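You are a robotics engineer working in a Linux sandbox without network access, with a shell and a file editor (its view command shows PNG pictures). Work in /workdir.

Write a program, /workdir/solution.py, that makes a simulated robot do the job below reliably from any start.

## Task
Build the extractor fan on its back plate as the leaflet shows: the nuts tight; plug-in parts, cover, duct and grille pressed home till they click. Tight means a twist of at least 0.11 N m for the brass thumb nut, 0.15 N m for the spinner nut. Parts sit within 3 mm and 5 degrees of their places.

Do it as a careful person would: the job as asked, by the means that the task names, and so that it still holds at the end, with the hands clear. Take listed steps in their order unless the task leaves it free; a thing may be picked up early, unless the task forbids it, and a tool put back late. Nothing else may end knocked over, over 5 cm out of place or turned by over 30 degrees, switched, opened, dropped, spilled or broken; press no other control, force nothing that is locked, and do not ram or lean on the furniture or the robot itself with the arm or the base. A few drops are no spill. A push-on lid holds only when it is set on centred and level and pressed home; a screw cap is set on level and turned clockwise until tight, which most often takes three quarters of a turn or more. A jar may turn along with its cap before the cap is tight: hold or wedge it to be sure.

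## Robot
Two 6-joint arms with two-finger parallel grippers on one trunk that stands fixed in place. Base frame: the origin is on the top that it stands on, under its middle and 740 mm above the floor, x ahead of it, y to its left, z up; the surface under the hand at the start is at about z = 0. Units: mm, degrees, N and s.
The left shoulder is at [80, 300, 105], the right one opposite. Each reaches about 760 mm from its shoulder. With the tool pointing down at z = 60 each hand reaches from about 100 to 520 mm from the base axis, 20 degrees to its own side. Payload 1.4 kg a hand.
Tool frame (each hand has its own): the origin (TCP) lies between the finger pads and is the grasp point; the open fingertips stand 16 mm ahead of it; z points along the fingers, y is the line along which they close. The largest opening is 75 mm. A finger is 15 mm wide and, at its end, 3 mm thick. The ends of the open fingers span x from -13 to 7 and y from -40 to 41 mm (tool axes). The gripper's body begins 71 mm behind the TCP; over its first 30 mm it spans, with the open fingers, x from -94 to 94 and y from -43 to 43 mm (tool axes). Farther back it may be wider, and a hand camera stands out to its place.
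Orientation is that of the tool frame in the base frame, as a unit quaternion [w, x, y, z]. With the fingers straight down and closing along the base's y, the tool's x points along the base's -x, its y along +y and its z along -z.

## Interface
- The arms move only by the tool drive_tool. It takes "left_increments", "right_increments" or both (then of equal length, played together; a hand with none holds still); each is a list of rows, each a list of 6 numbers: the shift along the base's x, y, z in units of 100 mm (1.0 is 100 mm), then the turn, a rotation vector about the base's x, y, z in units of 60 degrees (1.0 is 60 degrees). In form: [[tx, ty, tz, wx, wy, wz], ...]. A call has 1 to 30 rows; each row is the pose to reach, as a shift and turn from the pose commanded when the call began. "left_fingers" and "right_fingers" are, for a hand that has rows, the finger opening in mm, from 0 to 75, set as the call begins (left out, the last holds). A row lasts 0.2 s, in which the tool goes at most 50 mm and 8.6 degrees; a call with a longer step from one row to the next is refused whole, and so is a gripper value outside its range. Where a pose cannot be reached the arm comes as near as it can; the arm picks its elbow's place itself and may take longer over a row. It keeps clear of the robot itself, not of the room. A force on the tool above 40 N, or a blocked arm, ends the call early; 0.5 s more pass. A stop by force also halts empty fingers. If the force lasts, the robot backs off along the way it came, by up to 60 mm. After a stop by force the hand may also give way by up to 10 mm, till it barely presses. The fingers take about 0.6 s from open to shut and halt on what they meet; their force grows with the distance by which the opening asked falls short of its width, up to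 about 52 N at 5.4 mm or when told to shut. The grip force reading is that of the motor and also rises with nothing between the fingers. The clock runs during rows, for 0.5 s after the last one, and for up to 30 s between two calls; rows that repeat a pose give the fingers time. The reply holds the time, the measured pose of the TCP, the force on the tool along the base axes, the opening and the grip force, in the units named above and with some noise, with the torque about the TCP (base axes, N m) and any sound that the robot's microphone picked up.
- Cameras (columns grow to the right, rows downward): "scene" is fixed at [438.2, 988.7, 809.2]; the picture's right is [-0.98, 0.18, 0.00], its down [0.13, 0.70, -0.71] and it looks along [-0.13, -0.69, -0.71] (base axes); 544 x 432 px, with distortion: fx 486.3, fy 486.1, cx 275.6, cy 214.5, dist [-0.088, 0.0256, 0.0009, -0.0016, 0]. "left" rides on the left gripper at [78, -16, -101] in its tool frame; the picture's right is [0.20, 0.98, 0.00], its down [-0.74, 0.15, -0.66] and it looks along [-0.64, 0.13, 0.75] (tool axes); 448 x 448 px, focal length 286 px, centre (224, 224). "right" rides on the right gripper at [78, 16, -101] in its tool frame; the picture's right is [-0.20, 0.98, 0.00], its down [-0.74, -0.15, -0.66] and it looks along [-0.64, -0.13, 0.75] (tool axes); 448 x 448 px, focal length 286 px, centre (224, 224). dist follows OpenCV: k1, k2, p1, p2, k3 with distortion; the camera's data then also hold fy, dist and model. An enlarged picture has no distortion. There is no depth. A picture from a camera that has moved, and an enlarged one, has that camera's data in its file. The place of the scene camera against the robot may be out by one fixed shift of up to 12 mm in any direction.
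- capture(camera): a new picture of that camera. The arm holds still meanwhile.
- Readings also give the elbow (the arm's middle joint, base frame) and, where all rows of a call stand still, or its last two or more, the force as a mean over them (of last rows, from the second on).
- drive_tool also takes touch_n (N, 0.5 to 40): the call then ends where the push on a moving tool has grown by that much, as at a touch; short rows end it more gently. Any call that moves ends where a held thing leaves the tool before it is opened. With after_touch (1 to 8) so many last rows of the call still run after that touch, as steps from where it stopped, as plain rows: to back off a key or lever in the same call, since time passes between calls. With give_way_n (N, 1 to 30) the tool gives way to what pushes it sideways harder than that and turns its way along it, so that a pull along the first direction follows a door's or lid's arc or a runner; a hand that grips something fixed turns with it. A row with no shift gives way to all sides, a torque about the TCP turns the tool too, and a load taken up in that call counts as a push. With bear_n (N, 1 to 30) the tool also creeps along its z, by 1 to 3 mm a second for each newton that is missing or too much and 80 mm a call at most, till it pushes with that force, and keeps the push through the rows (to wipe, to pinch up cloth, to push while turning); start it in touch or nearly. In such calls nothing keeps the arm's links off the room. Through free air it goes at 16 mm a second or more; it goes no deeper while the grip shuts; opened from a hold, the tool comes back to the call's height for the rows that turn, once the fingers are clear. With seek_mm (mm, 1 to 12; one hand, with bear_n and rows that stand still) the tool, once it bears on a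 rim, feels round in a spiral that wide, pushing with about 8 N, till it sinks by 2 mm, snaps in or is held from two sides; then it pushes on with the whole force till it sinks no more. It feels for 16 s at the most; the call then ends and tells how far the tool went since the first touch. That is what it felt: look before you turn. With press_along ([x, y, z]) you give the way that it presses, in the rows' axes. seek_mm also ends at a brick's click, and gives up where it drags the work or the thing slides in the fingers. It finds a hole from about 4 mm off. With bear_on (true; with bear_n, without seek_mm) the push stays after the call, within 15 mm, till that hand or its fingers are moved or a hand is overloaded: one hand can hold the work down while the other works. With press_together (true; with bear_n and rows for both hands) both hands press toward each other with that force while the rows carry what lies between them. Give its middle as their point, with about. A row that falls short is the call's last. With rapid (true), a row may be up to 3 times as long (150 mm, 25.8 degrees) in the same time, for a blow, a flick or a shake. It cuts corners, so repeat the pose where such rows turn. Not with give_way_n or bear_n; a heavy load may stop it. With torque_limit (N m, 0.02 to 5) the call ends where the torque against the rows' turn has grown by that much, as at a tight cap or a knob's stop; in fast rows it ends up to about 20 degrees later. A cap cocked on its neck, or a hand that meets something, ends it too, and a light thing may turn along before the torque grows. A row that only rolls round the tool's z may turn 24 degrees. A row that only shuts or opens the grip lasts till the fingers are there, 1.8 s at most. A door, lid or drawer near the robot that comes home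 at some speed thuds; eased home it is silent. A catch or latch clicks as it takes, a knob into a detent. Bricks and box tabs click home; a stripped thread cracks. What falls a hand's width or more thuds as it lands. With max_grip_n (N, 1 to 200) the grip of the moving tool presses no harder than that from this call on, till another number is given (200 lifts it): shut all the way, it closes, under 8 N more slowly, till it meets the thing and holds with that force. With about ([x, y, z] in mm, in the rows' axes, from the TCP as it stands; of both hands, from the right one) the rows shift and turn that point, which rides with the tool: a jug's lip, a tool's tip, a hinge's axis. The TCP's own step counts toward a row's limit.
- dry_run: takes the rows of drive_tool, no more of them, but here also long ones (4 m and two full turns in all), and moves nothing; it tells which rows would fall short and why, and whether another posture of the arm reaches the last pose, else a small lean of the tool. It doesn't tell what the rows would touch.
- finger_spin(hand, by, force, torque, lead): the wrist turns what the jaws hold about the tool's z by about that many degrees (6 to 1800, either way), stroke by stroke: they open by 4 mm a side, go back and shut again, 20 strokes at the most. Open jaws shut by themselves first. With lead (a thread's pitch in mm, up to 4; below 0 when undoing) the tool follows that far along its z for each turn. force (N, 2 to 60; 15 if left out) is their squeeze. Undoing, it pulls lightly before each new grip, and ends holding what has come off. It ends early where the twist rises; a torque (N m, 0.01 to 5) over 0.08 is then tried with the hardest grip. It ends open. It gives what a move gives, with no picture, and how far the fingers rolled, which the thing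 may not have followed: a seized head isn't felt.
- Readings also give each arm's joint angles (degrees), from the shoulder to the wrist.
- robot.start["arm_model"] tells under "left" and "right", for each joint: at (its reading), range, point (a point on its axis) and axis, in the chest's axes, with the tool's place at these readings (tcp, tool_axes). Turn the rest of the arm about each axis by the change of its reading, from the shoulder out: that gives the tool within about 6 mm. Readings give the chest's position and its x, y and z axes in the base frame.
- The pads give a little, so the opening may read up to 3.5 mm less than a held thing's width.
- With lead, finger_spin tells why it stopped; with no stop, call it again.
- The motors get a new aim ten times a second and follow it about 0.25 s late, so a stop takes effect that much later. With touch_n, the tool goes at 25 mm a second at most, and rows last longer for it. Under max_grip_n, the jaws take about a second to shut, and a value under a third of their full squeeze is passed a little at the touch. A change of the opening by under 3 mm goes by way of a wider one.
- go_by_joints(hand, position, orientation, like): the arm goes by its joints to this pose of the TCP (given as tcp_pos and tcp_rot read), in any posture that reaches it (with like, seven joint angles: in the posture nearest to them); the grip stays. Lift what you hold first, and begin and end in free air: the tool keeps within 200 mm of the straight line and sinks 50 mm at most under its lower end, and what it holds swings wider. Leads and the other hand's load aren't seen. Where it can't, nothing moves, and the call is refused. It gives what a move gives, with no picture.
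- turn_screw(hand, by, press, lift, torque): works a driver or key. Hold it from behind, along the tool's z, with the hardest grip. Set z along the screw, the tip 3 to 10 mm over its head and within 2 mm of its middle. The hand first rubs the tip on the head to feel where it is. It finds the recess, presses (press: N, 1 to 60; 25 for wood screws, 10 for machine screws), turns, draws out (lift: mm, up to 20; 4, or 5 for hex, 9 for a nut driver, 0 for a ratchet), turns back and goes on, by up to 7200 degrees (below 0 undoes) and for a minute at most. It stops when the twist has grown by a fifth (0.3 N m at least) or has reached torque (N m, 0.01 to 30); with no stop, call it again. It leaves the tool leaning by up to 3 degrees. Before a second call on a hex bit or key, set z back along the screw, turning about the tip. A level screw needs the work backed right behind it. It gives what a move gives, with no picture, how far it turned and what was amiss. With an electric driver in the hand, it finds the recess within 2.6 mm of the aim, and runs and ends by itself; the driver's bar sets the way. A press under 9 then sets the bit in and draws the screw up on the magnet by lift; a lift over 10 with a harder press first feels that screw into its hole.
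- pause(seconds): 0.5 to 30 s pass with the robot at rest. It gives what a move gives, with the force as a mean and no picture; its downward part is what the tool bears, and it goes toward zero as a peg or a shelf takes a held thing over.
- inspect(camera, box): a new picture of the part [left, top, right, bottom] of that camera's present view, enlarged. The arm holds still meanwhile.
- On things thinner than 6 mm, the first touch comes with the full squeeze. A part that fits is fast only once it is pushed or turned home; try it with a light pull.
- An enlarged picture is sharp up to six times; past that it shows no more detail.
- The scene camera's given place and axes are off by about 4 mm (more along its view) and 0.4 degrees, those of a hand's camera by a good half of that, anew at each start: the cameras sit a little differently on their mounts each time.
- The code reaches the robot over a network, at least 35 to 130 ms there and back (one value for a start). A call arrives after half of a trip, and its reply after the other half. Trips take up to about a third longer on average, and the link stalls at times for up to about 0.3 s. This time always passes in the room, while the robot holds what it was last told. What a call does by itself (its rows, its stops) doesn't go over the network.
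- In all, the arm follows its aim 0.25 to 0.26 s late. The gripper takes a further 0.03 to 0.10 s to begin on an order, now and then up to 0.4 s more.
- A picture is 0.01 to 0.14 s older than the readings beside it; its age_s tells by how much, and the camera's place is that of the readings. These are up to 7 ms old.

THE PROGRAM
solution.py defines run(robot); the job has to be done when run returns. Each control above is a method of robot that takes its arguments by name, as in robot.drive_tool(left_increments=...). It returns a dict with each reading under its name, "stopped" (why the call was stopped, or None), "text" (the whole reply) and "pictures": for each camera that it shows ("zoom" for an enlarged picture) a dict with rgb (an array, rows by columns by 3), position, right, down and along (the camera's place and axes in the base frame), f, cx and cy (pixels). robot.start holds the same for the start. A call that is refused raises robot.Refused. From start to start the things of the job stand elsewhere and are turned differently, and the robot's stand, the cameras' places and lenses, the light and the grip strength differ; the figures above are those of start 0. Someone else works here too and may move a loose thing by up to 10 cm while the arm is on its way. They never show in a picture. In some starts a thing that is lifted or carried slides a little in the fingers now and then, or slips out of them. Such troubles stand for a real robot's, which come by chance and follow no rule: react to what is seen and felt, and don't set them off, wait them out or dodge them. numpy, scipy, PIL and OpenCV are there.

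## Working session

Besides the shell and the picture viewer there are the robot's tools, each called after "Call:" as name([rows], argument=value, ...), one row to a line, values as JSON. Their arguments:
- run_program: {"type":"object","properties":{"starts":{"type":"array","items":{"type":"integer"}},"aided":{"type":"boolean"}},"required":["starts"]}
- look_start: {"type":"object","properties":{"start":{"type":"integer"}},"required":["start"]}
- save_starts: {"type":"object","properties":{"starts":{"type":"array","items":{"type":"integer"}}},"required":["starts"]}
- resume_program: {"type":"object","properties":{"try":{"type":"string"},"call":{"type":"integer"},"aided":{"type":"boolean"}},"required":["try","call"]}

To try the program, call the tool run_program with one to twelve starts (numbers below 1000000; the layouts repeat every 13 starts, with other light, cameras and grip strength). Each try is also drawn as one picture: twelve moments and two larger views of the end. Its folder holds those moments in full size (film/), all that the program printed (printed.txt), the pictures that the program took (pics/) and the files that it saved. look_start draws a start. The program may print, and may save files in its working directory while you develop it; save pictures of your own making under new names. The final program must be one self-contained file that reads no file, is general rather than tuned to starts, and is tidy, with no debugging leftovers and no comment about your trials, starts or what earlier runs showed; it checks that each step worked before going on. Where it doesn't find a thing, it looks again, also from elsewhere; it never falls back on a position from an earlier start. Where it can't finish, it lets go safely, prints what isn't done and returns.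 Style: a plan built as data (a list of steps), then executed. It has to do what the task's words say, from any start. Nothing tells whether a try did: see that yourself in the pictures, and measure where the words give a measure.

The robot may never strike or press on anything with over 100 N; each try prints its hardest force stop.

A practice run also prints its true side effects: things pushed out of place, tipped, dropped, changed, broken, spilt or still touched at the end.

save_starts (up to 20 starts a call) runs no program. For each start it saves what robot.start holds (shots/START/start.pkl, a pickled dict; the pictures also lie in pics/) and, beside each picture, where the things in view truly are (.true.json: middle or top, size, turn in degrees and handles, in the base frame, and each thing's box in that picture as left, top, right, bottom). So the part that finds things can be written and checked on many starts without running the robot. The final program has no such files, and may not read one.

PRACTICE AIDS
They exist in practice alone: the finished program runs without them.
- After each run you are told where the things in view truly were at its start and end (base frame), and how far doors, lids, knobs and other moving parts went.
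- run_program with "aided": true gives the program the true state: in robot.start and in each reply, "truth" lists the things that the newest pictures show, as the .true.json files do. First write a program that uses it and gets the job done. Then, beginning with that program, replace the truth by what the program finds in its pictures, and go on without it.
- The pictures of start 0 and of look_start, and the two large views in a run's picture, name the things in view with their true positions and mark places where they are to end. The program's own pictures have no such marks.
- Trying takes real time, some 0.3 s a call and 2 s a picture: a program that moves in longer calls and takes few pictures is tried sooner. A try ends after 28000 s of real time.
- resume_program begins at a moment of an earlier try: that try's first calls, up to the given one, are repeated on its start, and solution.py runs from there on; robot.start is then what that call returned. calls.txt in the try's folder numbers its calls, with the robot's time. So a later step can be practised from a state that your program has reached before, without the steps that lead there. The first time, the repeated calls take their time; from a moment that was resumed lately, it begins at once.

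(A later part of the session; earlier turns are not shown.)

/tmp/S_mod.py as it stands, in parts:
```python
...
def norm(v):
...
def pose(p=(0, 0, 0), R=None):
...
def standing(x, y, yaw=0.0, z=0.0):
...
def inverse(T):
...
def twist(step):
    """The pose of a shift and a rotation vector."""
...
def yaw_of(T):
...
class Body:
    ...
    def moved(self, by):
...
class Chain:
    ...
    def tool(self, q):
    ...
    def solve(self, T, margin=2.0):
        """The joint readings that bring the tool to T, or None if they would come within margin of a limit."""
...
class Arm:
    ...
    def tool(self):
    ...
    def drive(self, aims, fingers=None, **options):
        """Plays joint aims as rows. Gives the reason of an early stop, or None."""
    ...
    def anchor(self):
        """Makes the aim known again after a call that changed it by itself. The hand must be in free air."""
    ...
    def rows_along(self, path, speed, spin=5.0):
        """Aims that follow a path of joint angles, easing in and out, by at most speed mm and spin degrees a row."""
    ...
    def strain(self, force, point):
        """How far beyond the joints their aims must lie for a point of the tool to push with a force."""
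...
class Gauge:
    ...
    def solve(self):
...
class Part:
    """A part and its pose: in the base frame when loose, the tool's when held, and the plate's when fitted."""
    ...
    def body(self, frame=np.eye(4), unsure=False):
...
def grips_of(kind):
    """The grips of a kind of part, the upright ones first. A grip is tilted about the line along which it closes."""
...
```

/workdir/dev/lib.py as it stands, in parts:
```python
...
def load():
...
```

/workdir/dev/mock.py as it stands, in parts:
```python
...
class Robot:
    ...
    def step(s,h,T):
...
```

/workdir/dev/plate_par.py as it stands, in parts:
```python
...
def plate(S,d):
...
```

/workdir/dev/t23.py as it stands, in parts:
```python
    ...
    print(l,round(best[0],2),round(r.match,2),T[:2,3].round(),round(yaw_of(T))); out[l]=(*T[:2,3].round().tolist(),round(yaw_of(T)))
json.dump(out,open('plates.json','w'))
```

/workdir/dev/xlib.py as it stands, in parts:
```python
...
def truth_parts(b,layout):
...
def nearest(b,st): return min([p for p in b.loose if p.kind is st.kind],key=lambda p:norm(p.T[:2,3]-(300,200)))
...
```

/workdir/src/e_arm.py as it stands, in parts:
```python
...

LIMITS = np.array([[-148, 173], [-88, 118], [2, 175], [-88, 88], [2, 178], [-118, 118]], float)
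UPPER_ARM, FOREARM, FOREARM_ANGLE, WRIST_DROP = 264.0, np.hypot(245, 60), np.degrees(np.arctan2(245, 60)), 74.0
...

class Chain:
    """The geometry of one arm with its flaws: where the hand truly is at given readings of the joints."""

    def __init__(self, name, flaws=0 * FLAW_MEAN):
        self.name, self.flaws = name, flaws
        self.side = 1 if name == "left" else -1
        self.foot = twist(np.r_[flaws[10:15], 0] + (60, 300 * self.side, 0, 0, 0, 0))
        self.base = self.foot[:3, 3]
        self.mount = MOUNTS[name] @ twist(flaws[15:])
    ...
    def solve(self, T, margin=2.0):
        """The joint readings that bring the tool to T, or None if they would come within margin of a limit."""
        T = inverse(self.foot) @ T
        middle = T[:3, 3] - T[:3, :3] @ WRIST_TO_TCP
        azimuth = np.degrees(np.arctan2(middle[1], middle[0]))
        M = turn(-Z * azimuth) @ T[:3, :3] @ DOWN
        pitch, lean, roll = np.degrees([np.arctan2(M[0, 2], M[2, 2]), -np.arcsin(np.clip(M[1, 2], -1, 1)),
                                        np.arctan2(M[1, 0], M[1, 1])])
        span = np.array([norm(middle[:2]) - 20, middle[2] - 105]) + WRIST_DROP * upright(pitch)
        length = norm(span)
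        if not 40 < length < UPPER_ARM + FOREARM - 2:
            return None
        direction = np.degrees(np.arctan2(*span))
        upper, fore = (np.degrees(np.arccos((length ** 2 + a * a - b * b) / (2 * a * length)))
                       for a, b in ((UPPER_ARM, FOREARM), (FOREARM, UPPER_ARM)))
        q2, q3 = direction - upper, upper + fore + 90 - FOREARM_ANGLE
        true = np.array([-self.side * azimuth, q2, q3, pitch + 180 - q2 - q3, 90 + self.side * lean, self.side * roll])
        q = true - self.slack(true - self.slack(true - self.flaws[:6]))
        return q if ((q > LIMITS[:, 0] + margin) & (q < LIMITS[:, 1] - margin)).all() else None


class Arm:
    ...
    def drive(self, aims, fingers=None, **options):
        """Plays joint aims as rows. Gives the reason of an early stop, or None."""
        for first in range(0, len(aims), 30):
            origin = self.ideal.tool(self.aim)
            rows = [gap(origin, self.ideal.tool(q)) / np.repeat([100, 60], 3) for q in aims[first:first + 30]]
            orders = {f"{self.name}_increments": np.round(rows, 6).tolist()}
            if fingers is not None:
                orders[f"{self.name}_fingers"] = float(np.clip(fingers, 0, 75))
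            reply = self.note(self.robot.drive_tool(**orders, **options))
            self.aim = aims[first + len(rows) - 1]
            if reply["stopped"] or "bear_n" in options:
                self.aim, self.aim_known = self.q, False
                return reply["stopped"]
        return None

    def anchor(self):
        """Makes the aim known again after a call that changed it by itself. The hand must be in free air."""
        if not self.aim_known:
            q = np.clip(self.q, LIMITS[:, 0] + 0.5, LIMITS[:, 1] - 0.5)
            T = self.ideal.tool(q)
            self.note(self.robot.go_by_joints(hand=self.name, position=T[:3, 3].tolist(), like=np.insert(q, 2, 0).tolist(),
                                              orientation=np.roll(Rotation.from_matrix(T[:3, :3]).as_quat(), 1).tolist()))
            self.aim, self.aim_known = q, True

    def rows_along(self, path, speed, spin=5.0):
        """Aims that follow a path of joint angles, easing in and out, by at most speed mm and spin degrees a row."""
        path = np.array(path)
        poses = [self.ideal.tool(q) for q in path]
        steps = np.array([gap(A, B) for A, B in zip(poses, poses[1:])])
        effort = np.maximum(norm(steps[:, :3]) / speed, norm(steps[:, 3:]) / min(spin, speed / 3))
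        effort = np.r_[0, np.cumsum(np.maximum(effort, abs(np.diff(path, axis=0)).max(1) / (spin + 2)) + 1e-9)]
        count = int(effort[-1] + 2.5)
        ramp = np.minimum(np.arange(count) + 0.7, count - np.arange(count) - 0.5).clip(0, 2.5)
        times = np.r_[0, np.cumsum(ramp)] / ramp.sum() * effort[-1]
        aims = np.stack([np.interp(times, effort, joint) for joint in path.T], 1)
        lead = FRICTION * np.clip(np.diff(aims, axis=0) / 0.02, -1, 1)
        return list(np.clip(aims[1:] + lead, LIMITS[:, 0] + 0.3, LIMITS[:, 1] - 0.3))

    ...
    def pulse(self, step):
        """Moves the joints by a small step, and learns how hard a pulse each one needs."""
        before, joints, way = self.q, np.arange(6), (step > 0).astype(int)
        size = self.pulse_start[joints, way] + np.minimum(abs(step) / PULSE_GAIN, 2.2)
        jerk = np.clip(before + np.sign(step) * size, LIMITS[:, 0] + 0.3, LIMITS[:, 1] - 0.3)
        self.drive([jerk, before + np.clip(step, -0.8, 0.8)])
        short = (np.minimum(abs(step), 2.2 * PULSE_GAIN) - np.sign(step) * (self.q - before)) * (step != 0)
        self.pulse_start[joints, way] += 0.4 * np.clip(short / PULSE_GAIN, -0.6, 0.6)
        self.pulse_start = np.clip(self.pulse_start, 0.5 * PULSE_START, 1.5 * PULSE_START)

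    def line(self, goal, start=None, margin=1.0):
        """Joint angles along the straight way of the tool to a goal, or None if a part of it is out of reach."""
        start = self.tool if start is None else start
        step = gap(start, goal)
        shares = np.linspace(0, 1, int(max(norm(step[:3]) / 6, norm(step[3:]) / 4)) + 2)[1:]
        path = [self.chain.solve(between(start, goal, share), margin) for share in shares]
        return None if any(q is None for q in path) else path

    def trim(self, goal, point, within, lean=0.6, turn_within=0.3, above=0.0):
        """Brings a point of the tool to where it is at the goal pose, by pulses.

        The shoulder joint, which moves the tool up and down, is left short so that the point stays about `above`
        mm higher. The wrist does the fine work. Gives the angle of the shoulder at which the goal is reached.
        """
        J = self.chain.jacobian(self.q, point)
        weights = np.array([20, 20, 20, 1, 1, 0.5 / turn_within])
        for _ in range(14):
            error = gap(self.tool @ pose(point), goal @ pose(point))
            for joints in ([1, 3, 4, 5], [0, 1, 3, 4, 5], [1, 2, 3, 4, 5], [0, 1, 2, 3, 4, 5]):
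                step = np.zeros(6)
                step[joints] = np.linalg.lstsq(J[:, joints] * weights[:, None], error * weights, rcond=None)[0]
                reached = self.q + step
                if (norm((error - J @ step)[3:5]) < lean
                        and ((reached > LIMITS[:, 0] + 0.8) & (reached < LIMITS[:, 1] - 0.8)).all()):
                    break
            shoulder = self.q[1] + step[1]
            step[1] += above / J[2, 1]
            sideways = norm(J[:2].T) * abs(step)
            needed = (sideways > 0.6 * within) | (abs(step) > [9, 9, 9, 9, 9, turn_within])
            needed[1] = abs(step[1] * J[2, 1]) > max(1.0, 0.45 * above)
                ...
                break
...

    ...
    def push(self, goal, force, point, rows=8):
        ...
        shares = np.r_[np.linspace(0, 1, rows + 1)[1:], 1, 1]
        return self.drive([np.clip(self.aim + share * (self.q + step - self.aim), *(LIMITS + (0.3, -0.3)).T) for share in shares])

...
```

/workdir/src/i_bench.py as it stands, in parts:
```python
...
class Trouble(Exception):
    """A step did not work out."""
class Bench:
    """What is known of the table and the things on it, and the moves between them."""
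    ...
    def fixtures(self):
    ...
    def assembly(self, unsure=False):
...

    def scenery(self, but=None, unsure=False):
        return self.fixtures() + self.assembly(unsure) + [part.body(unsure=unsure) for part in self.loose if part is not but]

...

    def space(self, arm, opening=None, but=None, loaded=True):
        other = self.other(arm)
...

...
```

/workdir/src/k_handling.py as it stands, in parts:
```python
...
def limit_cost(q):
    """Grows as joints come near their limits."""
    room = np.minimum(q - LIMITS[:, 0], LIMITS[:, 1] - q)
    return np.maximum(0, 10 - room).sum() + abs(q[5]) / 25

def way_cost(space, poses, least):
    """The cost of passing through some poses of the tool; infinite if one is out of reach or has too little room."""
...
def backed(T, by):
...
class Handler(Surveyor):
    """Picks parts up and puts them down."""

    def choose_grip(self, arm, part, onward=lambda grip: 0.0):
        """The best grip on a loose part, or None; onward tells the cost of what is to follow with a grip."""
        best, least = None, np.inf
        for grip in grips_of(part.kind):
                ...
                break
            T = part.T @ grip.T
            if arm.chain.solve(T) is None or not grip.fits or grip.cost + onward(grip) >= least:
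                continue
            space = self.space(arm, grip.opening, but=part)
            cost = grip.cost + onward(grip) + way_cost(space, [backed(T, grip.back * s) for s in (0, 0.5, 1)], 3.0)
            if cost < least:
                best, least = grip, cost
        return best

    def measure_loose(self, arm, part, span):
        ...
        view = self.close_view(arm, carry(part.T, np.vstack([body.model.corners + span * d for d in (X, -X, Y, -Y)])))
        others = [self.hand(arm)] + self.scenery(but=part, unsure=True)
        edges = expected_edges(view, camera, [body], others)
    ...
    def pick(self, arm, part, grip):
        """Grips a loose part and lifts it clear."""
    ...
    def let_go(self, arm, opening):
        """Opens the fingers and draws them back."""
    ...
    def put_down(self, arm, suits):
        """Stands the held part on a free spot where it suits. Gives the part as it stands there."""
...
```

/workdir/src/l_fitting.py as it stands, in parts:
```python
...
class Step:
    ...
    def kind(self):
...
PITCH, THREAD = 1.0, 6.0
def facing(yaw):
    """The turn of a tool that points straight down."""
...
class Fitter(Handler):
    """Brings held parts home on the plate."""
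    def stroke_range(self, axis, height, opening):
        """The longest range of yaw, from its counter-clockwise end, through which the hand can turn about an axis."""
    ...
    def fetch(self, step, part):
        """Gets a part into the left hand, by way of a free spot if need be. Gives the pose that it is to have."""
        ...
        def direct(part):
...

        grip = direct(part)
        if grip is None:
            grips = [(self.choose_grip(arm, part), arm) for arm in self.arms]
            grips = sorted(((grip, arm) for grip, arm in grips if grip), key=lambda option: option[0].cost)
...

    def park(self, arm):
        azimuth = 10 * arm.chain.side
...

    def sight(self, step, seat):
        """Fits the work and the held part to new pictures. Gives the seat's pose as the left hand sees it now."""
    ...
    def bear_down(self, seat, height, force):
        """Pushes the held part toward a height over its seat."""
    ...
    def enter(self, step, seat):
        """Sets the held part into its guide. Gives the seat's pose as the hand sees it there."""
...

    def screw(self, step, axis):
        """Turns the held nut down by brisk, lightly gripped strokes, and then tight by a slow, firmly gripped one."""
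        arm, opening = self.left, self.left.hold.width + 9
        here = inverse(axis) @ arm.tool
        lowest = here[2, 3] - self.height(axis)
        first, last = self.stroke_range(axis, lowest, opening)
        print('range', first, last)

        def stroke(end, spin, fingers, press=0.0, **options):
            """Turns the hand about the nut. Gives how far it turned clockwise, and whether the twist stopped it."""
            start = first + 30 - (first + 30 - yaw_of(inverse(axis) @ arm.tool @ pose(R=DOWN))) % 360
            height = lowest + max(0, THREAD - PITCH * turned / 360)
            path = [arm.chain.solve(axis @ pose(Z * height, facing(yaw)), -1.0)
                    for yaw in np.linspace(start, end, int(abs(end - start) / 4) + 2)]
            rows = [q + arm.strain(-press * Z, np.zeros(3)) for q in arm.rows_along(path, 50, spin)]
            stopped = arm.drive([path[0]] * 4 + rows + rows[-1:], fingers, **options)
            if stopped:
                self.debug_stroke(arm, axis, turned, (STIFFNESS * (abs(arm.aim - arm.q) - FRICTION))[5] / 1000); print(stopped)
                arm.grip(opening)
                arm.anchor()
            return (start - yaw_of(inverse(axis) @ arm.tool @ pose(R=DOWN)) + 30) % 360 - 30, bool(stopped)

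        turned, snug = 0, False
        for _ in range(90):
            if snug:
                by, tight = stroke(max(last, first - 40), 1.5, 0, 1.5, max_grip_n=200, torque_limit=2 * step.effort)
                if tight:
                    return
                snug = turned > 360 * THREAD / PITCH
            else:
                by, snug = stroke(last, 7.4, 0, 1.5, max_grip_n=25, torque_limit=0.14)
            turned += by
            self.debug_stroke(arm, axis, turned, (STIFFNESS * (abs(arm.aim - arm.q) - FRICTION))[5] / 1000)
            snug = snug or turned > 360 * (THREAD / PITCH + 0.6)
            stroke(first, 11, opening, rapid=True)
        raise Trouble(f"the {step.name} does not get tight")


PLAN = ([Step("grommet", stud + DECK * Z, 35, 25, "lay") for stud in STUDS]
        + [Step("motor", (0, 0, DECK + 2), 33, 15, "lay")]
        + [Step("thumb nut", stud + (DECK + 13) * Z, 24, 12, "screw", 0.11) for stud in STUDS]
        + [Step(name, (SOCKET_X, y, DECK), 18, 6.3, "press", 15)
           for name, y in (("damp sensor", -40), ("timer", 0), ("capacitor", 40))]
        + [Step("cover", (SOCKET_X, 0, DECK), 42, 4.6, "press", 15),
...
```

```bash
cd /workdir; python - <<'E'
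import re
def sub(f,a,b,cnt=1):
    s=open(f).read(); assert a in s,(f,a); open(f,'w').write(s.replace(a,b) if cnt==0 else s.replace(a,b,cnt))
sub('src/i_bench.py','''    def scenery(self, but=None, unsure=False):
        return self.fixtures() + self.assembly(unsure) + [part.body(unsure=unsure) for part in self.loose if part is not but]''',
'''    def scenery(self, but=(), unsure=False):
        return self.fixtures() + self.assembly(unsure) + [part.body(unsure=unsure) for part in self.loose if part not in but]''')
sub('src/i_bench.py','opening=None, but=None, loaded=True','opening=None, but=(), loaded=True')
sub('src/k_handling.py','self.scenery(but=part, unsure=True)','self.scenery(but=[part], unsure=True)')
sub('src/k_handling.py','''    def choose_grip(self, arm, part, onward=lambda grip: 0.0):
        """The best grip on a loose part, or None; onward tells the cost of what is to follow with a grip."""
''','''    def grip_cost(self, arm, part, grip, but=()):
        poses = [backed(part.T @ grip.T, grip.back * share) for share in (0, 0.5, 1)]
        return grip.cost + way_cost(self.space(arm, grip.opening, but=[part, *but]), poses, 3.0)

    def choose_grip(self, arm, part, onward=lambda grip: 0.0, but=()):
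        """The best grip on a loose part, or None; onward tells the cost of what is to follow with a grip."""
''')
sub('src/k_handling.py','''            T = part.T @ grip.T
            if arm.chain.solve(T) is None or not grip.fits or grip.cost + onward(grip) >= least:
                continue
            space = self.space(arm, grip.opening, but=part)
            cost = grip.cost + onward(grip) + way_cost(space, [backed(T, grip.back * s) for s in (0, 0.5, 1)], 3.0)
            if cost < least:
                best, least = grip, cost
        return best
''','''            if arm.chain.solve(part.T @ grip.T) is None or not grip.fits or grip.cost + onward(grip) >= least:
                continue
            cost = onward(grip) + self.grip_cost(arm, part, grip, but)
            if cost < least:
                best, least = grip, cost
        return best

    def choose_hand(self, part, but=()):
        """The arm that grips a part best, and its grip."""
        options = [(arm, self.choose_grip(arm, part, but=but)) for arm in self.arms]
        return min((option for option in options if option[1]), key=lambda option: option[1].cost, default=(None, None))
''')
open('src/k_handling.py','a').write('''
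    def bring_near(self, part, suits, patience=2):
        """Moves a loose part to a free spot where it suits; parts that are in the way of the hand go first."""
        arm, grip = self.choose_hand(part)
        if grip is None and patience:
            arm, grip = self.choose_hand(part, but=self.loose)
            for other in [other for other in self.loose if grip and other is not part]:
                if self.grip_cost(arm, part, grip, [rest for rest in self.loose if rest is not other]) == np.inf:
                    self.bring_near(other, lambda moved: norm(moved.T[:2, 3] - part.T[:2, 3]) > 150, patience - 1)
            arm, grip = self.choose_hand(part)
        if grip is None:
            raise Trouble(f"no hand can grip the {part.kind.name}")
        self.park(self.other(arm))
        self.pick(arm, part, grip)
        part = self.put_down(arm, suits)
        self.park(self.right)
        return part
''')
s=open('src/l_fitting.py').read()
a=s.index('            grips = [(self.choose_grip(arm, part), arm)'); b=s.index('            grip = direct(part)\n        self.pick')
s=s[:a]+'            part = self.bring_near(part, direct)\n'+s[b:]
a=s.index('    def park(self, arm):'); b=s.index('    def sight(self')
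park=s[a:b]; s=s[:a]+s[b:]
a=s.index('    def screw(self'); b=s.index('PLAN = (')
s=s[:a]+'''    def screw(self, step, axis):
        """Turns the held nut down by brisk strokes, gripped so lightly that the fingers slip once it is tight.

        Slow strokes with a firm grip then prove the twist.
        """
        arm, opening = self.left, self.left.hold.width + 9
        lowest = (inverse(axis) @ arm.tool)[2, 3] - self.height(axis)
        first, last = self.stroke_range(axis, lowest, opening)
        print('range', first, last)

        def yaw():
            return first + 30 - (first + 30 - yaw_of(inverse(axis) @ arm.tool @ pose(R=DOWN))) % 360

        def stroke(end, spin, fingers, press=0.0, **options):
            """Turns the hand about the nut. Gives how far it turned clockwise, and why it stopped."""
            start, height = yaw(), lowest + max(0, THREAD - PITCH * turned / 360)
            path = [arm.chain.solve(axis @ pose(Z * height, facing(angle)), -1.0)
                    for angle in np.linspace(start, end, int(abs(end - start) / 4) + 2)]
            rows = [q + arm.strain(-press * Z, np.zeros(3)) for q in arm.rows_along(path, 50, spin)]
            stopped = arm.drive([path[0]] * 4 + rows + rows[-1:], fingers, **options)
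            if stopped:
                self.debug_stroke(arm, axis, turned, 0)
                arm.grip(opening)
                arm.anchor()
            return start - yaw(), stopped or ""

        turned, due = 0, 360 * THREAD / PITCH + 90
        while turned < due + 500:
            if turned < due - 10:
                by, _ = stroke(max(last, yaw() - due + turned), 7.4, 0, 1.5, max_grip_n=25)
            else:
                by, stopped = stroke(max(last, yaw() - 45), 1.5, 0, 1.5, max_grip_n=200, torque_limit=2 * step.effort)
                if "torque" in stopped:
                    return
            turned += by
            self.debug_stroke(arm, axis, turned, 0)
            stroke(first, 11, opening, rapid=True)
        raise Trouble(f"the {step.name} does not get tight")


'''+s[b:]
open('src/l_fitting.py','w').write(s)
open('src/i_bench.py','a').write('\n'+park.rstrip()+'\n')
E
cat > dev/plan_test.py <<'E'
"""Runs the whole plan on the mock robot with true places in lieu of vision."""
from xlib import *
import mock,time,traceback
Bench.debug=lambda *a:None; Bench.debug_stroke=lambda *a:None; Arm.pulse=lambda s,step:s.drive([s.q+step+FRICTION*np.sign(step)])
Handler.measure_loose=lambda s,arm,part,span:(part.T,Fit(np.eye(4),1,99,np.ones(6)))
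Fitter.sight=lambda s,step,seat:seat
_pd=Handler.put_down
def pd(s,arm,suits):
    k,g=arm.held.kind.name,arm.hold; p=_pd(s,arm,suits); print(' [%s %s t%d]'%(arm.name[0],k,g.tilt),end=''); return p
Handler.put_down=pd
plates=json.load(open('plates.json')); os.chdir('/tmp')
for n in map(int,sys.argv[1:]):
    r=mock.Robot(n,plates[str(n%13)]); b=Fitter(r); truth_parts(b,n%13); b.plate=standing(*plates[str(n%13)]); t=time.time()
    for a in b.arms: a.chain=r.ch[a.name]
    print('\n==',n,end='')
    for a in b.arms: a.anchor(); a.grip(20); b.park(a)
    for st in PLAN:
        try:
            if not any(p.kind is st.kind for p in b.loose): b.fitted.append(Part(st.kind,st.seat)); continue
            seat=b.fetch(st,nearest(b,st)); print(' %s t%d'%(st.name,b.left.hold.tilt),end='')
            S1=b.enter(st,seat)
            if st.finish=='screw':
                a=b.left; f,l=b.stroke_range(S1,(inverse(S1)@a.tool)[2,3]-b.height(S1),a.hold.width+9); print(' arc',f-l,end='')
            b.bear_down(S1,0,1); b.let_go(b.left,b.left.hold.width+8); b.fitted.append(Part(st.kind,seat))
        except Exception as e:
            print('\n  !!',st.name,repr(e),traceback.extract_tb(e.__traceback__)[1:][-3:] and [f.name for f in traceback.extract_tb(e.__traceback__)[1:]])
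            if not any(a.held for a in b.arms): b.loose.remove(nearest(b,st))
            for a in b.arms: a.held=None
            b.fitted.append(Part(st.kind,st.seat))
    print(' | sim %.0f real %.0f'%(r.t,time.time()-t),end='')
E
cd dev; (python plan_test.py 4 0 1 2 3 5 6 > /tmp/p1.txt 2>&1 & python plan_test.py 7 8 9 10 11 12 > /tmp/p2.txt 2>&1; wait); cat /tmp/p1.txt /tmp/p2.txt
```

```text
== 4 grommet t-8 grommet t0 grommet t0 motor t0 thumb nut t0 arc 240 thumb nut t0 arc 126 [r thumb nut t0] thumb nut t0 arc 159 [r damp sensor t-31] damp sensor t0 timer t-16 capacitor t0 [r cover t0] cover t0 impeller t8 [r spinner nut t0] spinner nut t0 arc 240 duct t-16 grille t-8 | sim 642 real 22
== 0 grommet t-8 grommet t0 grommet t-31 motor t0 thumb nut t0 arc 90 thumb nut t0 arc 165
  !! thumb nut Trouble('the left arm cannot reach') ['fetch', 'bring_near', 'pick', 'slide']

  !! damp sensor Refused('step too long [  2.8    0.17 -49.93   5.02   0.52   0.5 ]') ['fetch', 'pick', 'travel', 'follow', 'drive', 'drive_tool']
 timer t0 capacitor t0 [r cover t0] cover t0 impeller t-8 spinner nut t0 arc 75
  !! duct Trouble('the left arm cannot reach') ['fetch', 'pick', 'slide']
 grille t-16 | sim 460 real 15
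== 1 grommet t-8 grommet t0 motor t0 [l thumb nut t8] thumb nut t0 arc 240 thumb nut t0 arc 147 [l thumb nut t8] thumb nut t0 arc 141 damp sensor t0 timer t0 [r capacitor t0] capacitor t0
  !! cover Trouble('no hand can grip the cover') ['fetch', 'bring_near']
 impeller t-8 spinner nut t0 arc 243 duct t-16 grille t-8 | sim 526 real 19
== 2 grommet t-8 grommet t-16 [l grommet t-38] grommet t0 motor t0 thumb nut t0 arc 237 thumb nut t0 arc 162 thumb nut t0 arc 120 damp sensor t0 timer t0 cover t-31 impeller t-8
  !! spinner nut Trouble('there is no free spot for the spinner nut') ['fetch', 'bring_near', 'pd', 'put_down']
 duct t-24 grille t-16 | sim 458 real 45
== 3 grommet t-8 grommet t0 grommet t0 motor t0 thumb nut t0 arc 42 [l thumb nut t-16] thumb nut t0 arc 156 [l thumb nut t-38] thumb nut t0 arc 123 timer t0
  !! capacitor Trouble('the left arm has no clear way') ['fetch', 'pick', 'travel']
 cover t-8
  !! cover Refused('step too long [  3.36  -7.57 -50.55   3.54   2.37   0.27]') ['enter', 'travel', 'follow', 'drive', 'drive_tool']
 [r impeller t0] impeller t-16
  !! spinner nut Trouble('there is no free spot for the spinner nut') ['fetch', 'bring_near', 'pd', 'put_down']
 duct t-31 grille t-16 | sim 482 real 45
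== 5 grommet t-8 grommet t0 grommet t0
  !! motor Trouble('the left arm has no clear way') ['fetch', 'pick', 'travel']
 thumb nut t0
  !! thumb nut Refused('step too long [  7.46  -3.75 -50.66   1.6    3.75   0.96]') ['enter', 'travel', 'follow', 'drive', 'drive_tool']
 thumb nut t0 arc 111 thumb nut t0 arc 171 [r damp sensor t0] damp sensor t0 timer t0 capacitor t-24 [r cover t-44] cover t-8 impeller t-31 spinner nut t0 arc 237 duct t-16 grille t-8 | sim 531 real 16
== 6 grommet t-8 grommet t0 grommet t0 motor t-16
  !! thumb nut Trouble('the left arm has no clear way') ['fetch', 'pick', 'travel']

  !! thumb nut Trouble('the left arm has no clear way') ['fetch', 'pick', 'travel']

  !! thumb nut Trouble('the left arm has no clear way') ['fetch', 'pick', 'travel']

  !! damp sensor Trouble('the left arm has no clear way') ['fetch', 'pick', 'travel']

  !! timer Trouble('the left arm has no clear way') ['fetch', 'pick', 'travel']

  !! capacitor Trouble('the left arm has no clear way') ['fetch', 'pick', 'travel']
 [l cover t-50] cover t0 impeller t-24 spinner nut t0 arc 240 duct t-16 grille t-8 | sim 338 real 21
== 7 grommet t-8 grommet t0 grommet t0
  !! motor AssertionError('row out of reach') ['fetch', 'pick', 'slide', 'follow', 'drive', 'drive_tool', 'step']
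 thumb nut t0 arc 48 thumb nut t0 arc 153 thumb nut t0 arc 126 [r damp sensor t0] damp sensor t0 timer t0 capacitor t0
  !! cover Refused('step too long [  3.84  -0.48 -49.94   5.63   0.61   0.04]') ['fetch', 'pick', 'travel', 'follow', 'drive', 'drive_tool']
 impeller t-16
  !! spinner nut Trouble('there is no free spot for the spinner nut') ['fetch', 'bring_near', 'pd', 'put_down']
 [l duct t-38] duct t-24 grille t-16
  !! grille AssertionError('row out of reach') ['enter', 'travel', 'follow', 'drive', 'drive_tool', 'step']
 | sim 476 real 44
== 8 grommet t-8 grommet t0 grommet t0 motor t-24 thumb nut t0
  !! thumb nut Refused('step too long [  5.3   -4.97 -50.02   1.94   4.03  -0.91]') ['enter', 'travel', 'follow', 'drive', 'drive_tool']
 [r thumb nut t0] thumb nut t0 arc 126 [r thumb nut t0] thumb nut t0 arc 159 damp sensor t8 capacitor t8 [r cover t0] cover t0 impeller t-8 spinner nut t0 arc 240 duct t-16 grille t-8 | sim 574 real 19
== 9 grommet t-16 grommet t0 grommet t0 motor t0
  !! thumb nut Trouble('there is no free spot for the thumb nut') ['fetch', 'bring_near', 'pd', 'put_down']
 thumb nut t0 arc 99 thumb nut t0 arc 120 damp sensor t0 timer t0 capacitor t0
  !! cover Refused('step too long [ -1.4   -3.23 -52.16   5.37   1.11  -0.06]') ['fetch', 'pick', 'travel', 'follow', 'drive', 'drive_tool']
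 impeller t-24
  !! spinner nut Trouble('there is no free spot for the spinner nut') ['fetch', 'bring_near', 'pd', 'put_down']

  !! duct AssertionError('row out of reach') ['fetch', 'bring_near', 'pick', 'slide', 'follow', 'drive', 'drive_tool', 'step']
 grille t-16 | sim 405 real 71
== 10 grommet t-16 grommet t0 [l grommet t-38] grommet t0 motor t0 thumb nut t0 arc 21 [l thumb nut t-24] thumb nut t0 arc 99 [l thumb nut t-38] thumb nut t0 arc 114 damp sensor t-8
  !! timer AssertionError('row out of reach') ['fetch', 'pick', 'travel', 'follow', 'drive', 'drive_tool', 'step']
 capacitor t0 [r cover t0] cover t-8 impeller t-24
  !! spinner nut Trouble('there is no free spot for the spinner nut') ['fetch', 'bring_near', 'pd', 'put_down']
 [l duct t-44] duct t-24 grille t-16 | sim 597 real 47
== 11 grommet t-8 grommet t0 grommet t8 motor t-16
  !! thumb nut Trouble('the left arm has no clear way') ['fetch', 'pick', 'travel']

  !! thumb nut Trouble('the left arm has no clear way') ['fetch', 'pick', 'travel']

  !! thumb nut Trouble('the left arm has no clear way') ['fetch', 'pick', 'travel']

  !! damp sensor Trouble('the left arm has no clear way') ['fetch', 'pick', 'travel']

  !! timer Trouble('the left arm has no clear way') ['fetch', 'pick', 'travel']

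  !! capacitor Trouble('the left arm has no clear way') ['fetch', 'pick', 'travel']

  !! cover Trouble('the left arm has no clear way') ['fetch', 'bring_near', 'park', 'travel']
 impeller t-16 [r spinner nut t0] spinner nut t0 arc 240 duct t-16 grille t-8 | sim 295 real 22
== 12 grommet t-8 grommet t0 motor t0 thumb nut t0 arc 108 thumb nut t0 arc 165 [l thumb nut t-16] thumb nut t0 arc 114 damp sensor t0 timer t0 capacitor t-16 cover t-24 impeller t-8 spinner nut t0 arc 90 [l duct t-50] duct t-16 grille t-24 | sim 518 real 17
```

```bash
cd /workdir; cat > dev/sub.py <<'E'
def sub(f,a,b,cnt=1):
    f='/workdir/src/'+[x for x in __import__('os').listdir('/workdir/src') if x.startswith(f)][0]
    s=open(f).read(); assert a in s,(f,a); open(f,'w').write(s.replace(a,b) if cnt==0 else s.replace(a,b,cnt))
def cut(f,a,b,new=''):
    """Replaces from the start of a up to (not including) b; b=None: to the end."""
    f='/workdir/src/'+[x for x in __import__('os').listdir('/workdir/src') if x.startswith(f)][0]
    s=open(f).read(); i=s.index(a); j=len(s) if b is None else s.index(b,i+1); open(f,'w').write(s[:i]+new+s[j:]); return s[i:j]
E
cd dev; python - <<'E'
from sub import *
sub('e_','[-88, 118], [2, 175]','[-88, 118], [20, 175]')
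sub('e_','UPPER_ARM + FOREARM - 2:','UPPER_ARM + FOREARM:')
sub('e_','''        return q if ((q > LIMITS[:, 0] + margin) & (q < LIMITS[:, 1] - margin)).all() else None''',
'''        return q if room_of(q).min() > margin else None''')
sub('e_','''class Chain:''','''def room_of(q):
    """How far each joint is from its limits; a nearly straight elbow has little reach to give."""
    return np.minimum((q - LIMITS[:, 0]) / (1, 1, 5, 1, 1, 1), LIMITS[:, 1] - q)


def legal(q):
    return np.clip(q, LIMITS[:, 0] + 0.3, LIMITS[:, 1] - 0.3)


class Chain:''')
sub('e_','q = np.clip(self.q, LIMITS[:, 0] + 0.5, LIMITS[:, 1] - 0.5)','q = legal(self.q)')
sub('e_','count = int(effort[-1] + 2.5)','count = int(effort[-1] + 3.2)')
sub('e_','list(np.clip(aims[1:] + lead, LIMITS[:, 0] + 0.3, LIMITS[:, 1] - 0.3))','list(aims[1:] + lead)')
sub('e_','''        jerk = np.clip(before + np.sign(step) * size, LIMITS[:, 0] + 0.3, LIMITS[:, 1] - 0.3)
        self.drive([jerk, before + np.clip(step, -0.8, 0.8)])''','''        self.drive([before + np.sign(step) * size, before + np.clip(step, -0.8, 0.8)])''')
sub('e_','''                reached = self.q + step
                if (norm((error - J @ step)[3:5]) < lean
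                        and ((reached > LIMITS[:, 0] + 0.8) & (reached < LIMITS[:, 1] - 0.8)).all()):
''','''                if norm((error - J @ step)[3:5]) < lean and room_of(self.q + step).min() > 0.8:
''')
sub('e_','''[np.clip(self.aim + share * (self.q + step - self.aim), *(LIMITS + (0.3, -0.3)).T) for share in shares]''','''[self.aim + share * (self.q + step - self.aim) for share in shares]''')
sub('e_','''        """Plays joint aims as rows. Gives the reason of an early stop, or None."""
''','''        """Plays joint aims as rows, with more rows where a step is too long. Gives the reason of an early stop, or None."""
        corners, aims = [self.aim, *map(legal, aims)], []
        for a, b in zip(corners, corners[1:]):
            step = gap(self.ideal.tool(a), self.ideal.tool(b)) / (3 if options.get("rapid") else 1)
            aims += list(np.linspace(a, b, int(max(norm(step[:3]) / 48, norm(step[3:]) / 8.3)) + 2)[1:])
''')
sub('e_','def line(self, goal, start=None, margin=1.0):','def line(self, goal):')
sub('e_','''        start = self.tool if start is None else start
''','''        start = self.tool
''')
sub('e_','share), margin) for share in shares]','share), -1.0) for share in shares]')
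sub('k_','''    room = np.minimum(q - LIMITS[:, 0], LIMITS[:, 1] - q)
    return np.maximum(0, 10 - room).sum()''','''    return np.maximum(0, 10 - room_of(q)).sum()''')
E
cat > t24.py <<'E'
from xlib import *
import mock
plates=json.load(open('plates.json'))
for n in (10,9,3,7,2,0,12,5,4,1):
    r=mock.Robot(n,plates[str(n%13)]); b=Fitter(r); b.plate=standing(*plates[str(n%13)]); truth_parts(b,n); b.loose=[p for p in b.loose if p.kind.name in('duct','grille','cover')]
    b.right.q=park(b.right,-10)
    line=f'{n} '
    for k,st in enumerate(PLAN):
        if st.finish=='screw':
            axis=b.plate@st.seat; line+=f'\n   {st.name} r{norm(axis[:2,3]-(60,300)):.0f}:'
            for g in grips_of(st.kind):
                if abs(yaw_of(g.T@pose(R=DOWN)))>7 or abs(g.tilt)>31 or not g.fits: continue
                sp=b.space(b.left,g.width+9,loaded=False); yaws=np.arange(0,360,4)
                free=[way_cost(sp,[axis@standing(0,0,y,h)@g.T for h in(0,6)],2.)<np.inf for y in yaws]
                line+=' t%d:%d'%(g.tilt,4*max(next(n for n in range(len(yaws)) if not free[k-n]) for k in range(len(yaws)))-4)
        b.fitted.append(Part(st.kind,st.seat))
    print(line)
E
python t24.py
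```

```text
10 
   thumb nut r472: t0:28 t0:28 t8:28 t-8:180 t8:28 t-8:180 t16:28 t-16:172 t16:28 t-16:172 t24:32 t-24:80 t24:32 t-24:80 t31:28 t-31:52 t31:28 t-31:52
   thumb nut r429: t0:164 t0:164 t8:56 t-8:156 t8:56 t-8:156 t16:44 t-16:224 t16:44 t-16:224 t24:44 t-24:136 t24:44 t-24:136 t31:40 t-31:132 t31:40 t-31:132
   thumb nut r397: t0:116 t0:116 t8:80 t-8:108 t8:80 t-8:108 t16:56 t-16:224 t16:56 t-16:224 t24:52 t-24:192 t24:52 t-24:192 t31:48 t-31:188 t31:48 t-31:188
   spinner nut r432: t0:24 t0:24 t8:28 t-8:152 t8:28 t-8:152 t16:28 t-16:164 t16:28 t-16:164 t24:28 t-24:164 t24:28 t-24:164 t31:32 t-31:160 t31:32 t-31:160
9 
   thumb nut r471: t0:32 t0:32 t8:32 t-8:192 t8:32 t-8:192 t16:28 t-16:172 t16:28 t-16:172 t24:28 t-24:80 t24:28 t-24:80 t31:28 t-31:48 t31:28 t-31:48
   thumb nut r420: t0:156 t0:156 t8:60 t-8:148 t8:60 t-8:148 t16:48 t-16:220 t16:48 t-16:220 t24:44 t-24:144 t24:44 t-24:144 t31:40 t-31:140 t31:40 t-31:140
   thumb nut r398: t0:124 t0:124 t8:76 t-8:116 t8:76 t-8:116 t16:56 t-16:224 t16:56 t-16:224 t24:52 t-24:184 t24:52 t-24:184 t31:48 t-31:180 t31:48 t-31:180
   spinner nut r428: t0:28 t0:28 t8:28 t-8:168 t8:28 t-8:168 t16:32 t-16:168 t16:32 t-16:168 t24:28 t-24:168 t24:28 t-24:168 t31:32 t-31:164 t31:32 t-31:164
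3 
   thumb nut r461: t0:44 t0:44 t8:36 t-8:232 t8:36 t-8:232 t16:36 t-16:188 t16:36 t-16:188 t24:32 t-24:80 t24:32 t-24:80 t31:32 t-31:52 t31:32 t-31:52
   thumb nut r411: t0:156 t0:156 t8:68 t-8:152 t8:68 t-8:152 t16:52 t-16:224 t16:52 t-16:224 t24:44 t-24:148 t24:44 t-24:148 t31:40 t-31:144 t31:40 t-31:144
   thumb nut r388: t0:120 t0:120 t8:88 t-8:116 t8:88 t-8:116 t16:64 t-16:224 t16:64 t-16:224 t24:52 t-24:184 t24:52 t-24:184 t31:48 t-31:184 t31:48 t-31:184
   spinner nut r419: t0:40 t0:40 t8:36 t-8:196 t8:36 t-8:196 t16:36 t-16:176 t16:36 t-16:176 t24:32 t-24:172 t24:32 t-24:172 t31:32 t-31:168 t31:32 t-31:168
7 
   thumb nut r458: t0:48 t0:48 t8:40 t-8:228 t8:40 t-8:228 t16:36 t-16:192 t16:36 t-16:192 t24:32 t-24:80 t24:32 t-24:80 t31:32 t-31:48 t31:32 t-31:48
   thumb nut r406: t0:156 t0:156 t8:72 t-8:148 t8:72 t-8:148 t16:52 t-16:220 t16:52 t-16:220 t24:48 t-24:148 t24:48 t-24:148 t31:44 t-31:144 t31:44 t-31:144
   thumb nut r385: t0:124 t0:124 t8:96 t-8:116 t8:96 t-8:116 t16:64 t-16:224 t16:64 t-16:224 t24:56 t-24:184 t24:56 t-24:184 t31:48 t-31:180 t31:48 t-31:180
   spinner nut r415: t0:48 t0:48 t8:32 t-8:208 t8:32 t-8:208 t16:32 t-16:180 t16:32 t-16:180 t24:32 t-24:176 t24:32 t-24:176 t31:36 t-31:168 t31:36 t-31:168
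2 
   thumb nut r416: t0:236 t0:236 t8:64 t-8:232 t8:64 t-8:232 t16:52 t-16:224 t16:52 t-16:224 t24:44 t-24:80 t24:44 t-24:80 t31:40 t-31:60 t31:40 t-31:60
   thumb nut r368: t0:160 t0:160 t8:164 t-8:152 t8:164 t-8:152 t16:72 t-16:220 t16:72 t-16:220 t24:60 t-24:144 t24:60 t-24:144 t31:56 t-31:144 t31:56 t-31:144
   thumb nut r342: t0:120 t0:120 t8:124 t-8:112 t8:124 t-8:112 t16:88 t-16:220 t16:88 t-16:220 t24:68 t-24:184 t24:68 t-24:184 t31:60 t-31:184 t31:60 t-31:184
   spinner nut r374: t0:240 t0:240 t8:56 t-8:232 t8:56 t-8:232 t16:48 t-16:212 t16:48 t-16:212 t24:44 t-24:192 t24:44 t-24:192 t31:40 t-31:180 t31:40 t-31:180
0 
   thumb nut r427: t0:232 t0:232 t8:56 t-8:224 t8:56 t-8:224 t16:44 t-16:220 t16:44 t-16:220 t24:40 t-24:80 t24:40 t-24:80 t31:40 t-31:64 t31:40 t-31:64
   thumb nut r384: t0:164 t0:164 t8:96 t-8:156 t8:96 t-8:156 t16:64 t-16:220 t16:64 t-16:220 t24:52 t-24:140 t24:52 t-24:140 t31:52 t-31:140 t31:52 t-31:140
   thumb nut r352: t0:116 t0:116 t8:120 t-8:108 t8:120 t-8:108 t16:84 t-16:224 t16:84 t-16:224 t24:64 t-24:188 t24:64 t-24:188 t31:60 t-31:188 t31:60 t-31:188
   spinner nut r387: t0:116 t0:116 t8:52 t-8:232 t8:52 t-8:232 t16:44 t-16:204 t16:44 t-16:204 t24:40 t-24:184 t24:40 t-24:184 t31:40 t-31:176 t31:40 t-31:176
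12 
   thumb nut r432: t0:232 t0:232 t8:56 t-8:224 t8:56 t-8:224 t16:44 t-16:224 t16:44 t-16:224 t24:44 t-24:80 t24:44 t-24:80 t31:40 t-31:64 t31:40 t-31:64
   thumb nut r391: t0:168 t0:168 t8:84 t-8:160 t8:84 t-8:160 t16:60 t-16:224 t16:60 t-16:224 t24:56 t-24:140 t24:56 t-24:140 t31:48 t-31:140 t31:48 t-31:140
   thumb nut r357: t0:112 t0:112 t8:116 t-8:108 t8:116 t-8:108 t16:80 t-16:220 t16:80 t-16:220 t24:64 t-24:192 t24:64 t-24:192 t31:56 t-31:192 t31:56 t-31:192
   spinner nut r392: t0:88 t0:88 t8:48 t-8:228 t8:48 t-8:228 t16:40 t-16:200 t16:40 t-16:200 t24:40 t-24:184 t24:40 t-24:184 t31:40 t-31:176 t31:40 t-31:176
5 
   thumb nut r409: t0:228 t0:228 t8:72 t-8:220 t8:72 t-8:220 t16:52 t-16:220 t16:52 t-16:220 t24:48 t-24:80 t24:48 t-24:80 t31:44 t-31:72 t31:44 t-31:72
   thumb nut r333: t0:112 t0:112 t8:116 t-8:104 t8:116 t-8:104 t16:92 t-16:220 t16:92 t-16:220 t24:72 t-24:196 t24:72 t-24:196 t31:60 t-31:188 t31:60 t-31:188
   thumb nut r372: t0:172 t0:172 t8:176 t-8:164 t8:176 t-8:164 t16:68 t-16:224 t16:68 t-16:224 t24:60 t-24:136 t24:60 t-24:136 t31:52 t-31:136 t31:52 t-31:136
   spinner nut r370: t0:236 t0:236 t8:60 t-8:232 t8:60 t-8:232 t16:48 t-16:216 t16:48 t-16:216 t24:44 t-24:192 t24:44 t-24:192 t31:40 t-31:184 t31:40 t-31:184
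4 
   thumb nut r372: t0:240 t0:240 t8:244 t-8:232 t8:244 t-8:232 t16:68 t-16:224 t16:68 t-16:224 t24:56 t-24:80 t24:56 t-24:80 t31:48 t-31:64 t31:48 t-31:64
   thumb nut r300: t0:128 t0:128 t8:132 t-8:120 t8:132 t-8:120 t16:116 t-16:224 t16:116 t-16:224 t24:88 t-24:176 t24:88 t-24:176 t31:72 t-31:176 t31:72 t-31:176
   thumb nut r320: t0:156 t0:156 t8:160 t-8:148 t8:160 t-8:148 t16:108 t-16:220 t16:108 t-16:220 t24:76 t-24:148 t24:76 t-24:148 t31:64 t-31:148 t31:64 t-31:148
   spinner nut r329: t0:236 t0:236 t8:88 t-8:228 t8:88 t-8:228 t16:60 t-16:220 t16:60 t-16:220 t24:52 t-24:204 t24:52 t-24:204 t31:48 t-31:188 t31:48 t-31:188
1 
   thumb nut r354: t0:236 t0:236 t8:244 t-8:228 t8:244 t-8:228 t16:72 t-16:220 t16:72 t-16:220 t24:48 t-24:80 t24:48 t-24:80 t31:40 t-31:52 t31:40 t-31:52
   thumb nut r292: t0:148 t0:148 t8:152 t-8:136 t8:152 t-8:136 t16:136 t-16:220 t16:136 t-16:220 t24:88 t-24:160 t24:88 t-24:160 t31:76 t-31:160 t31:76 t-31:160
   thumb nut r289: t0:144 t0:144 t8:148 t-8:132 t8:148 t-8:132 t16:132 t-16:220 t16:132 t-16:220 t24:88 t-24:164 t24:88 t-24:164 t31:76 t-31:164 t31:76 t-31:164
   spinner nut r310: t0:244 t0:244 t8:252 t-8:228 t8:252 t-8:228 t16:68 t-16:220 t16:68 t-16:220 t24:56 t-24:212 t24:56 t-24:212 t31:56 t-31:196 t31:56 t-31:196
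```

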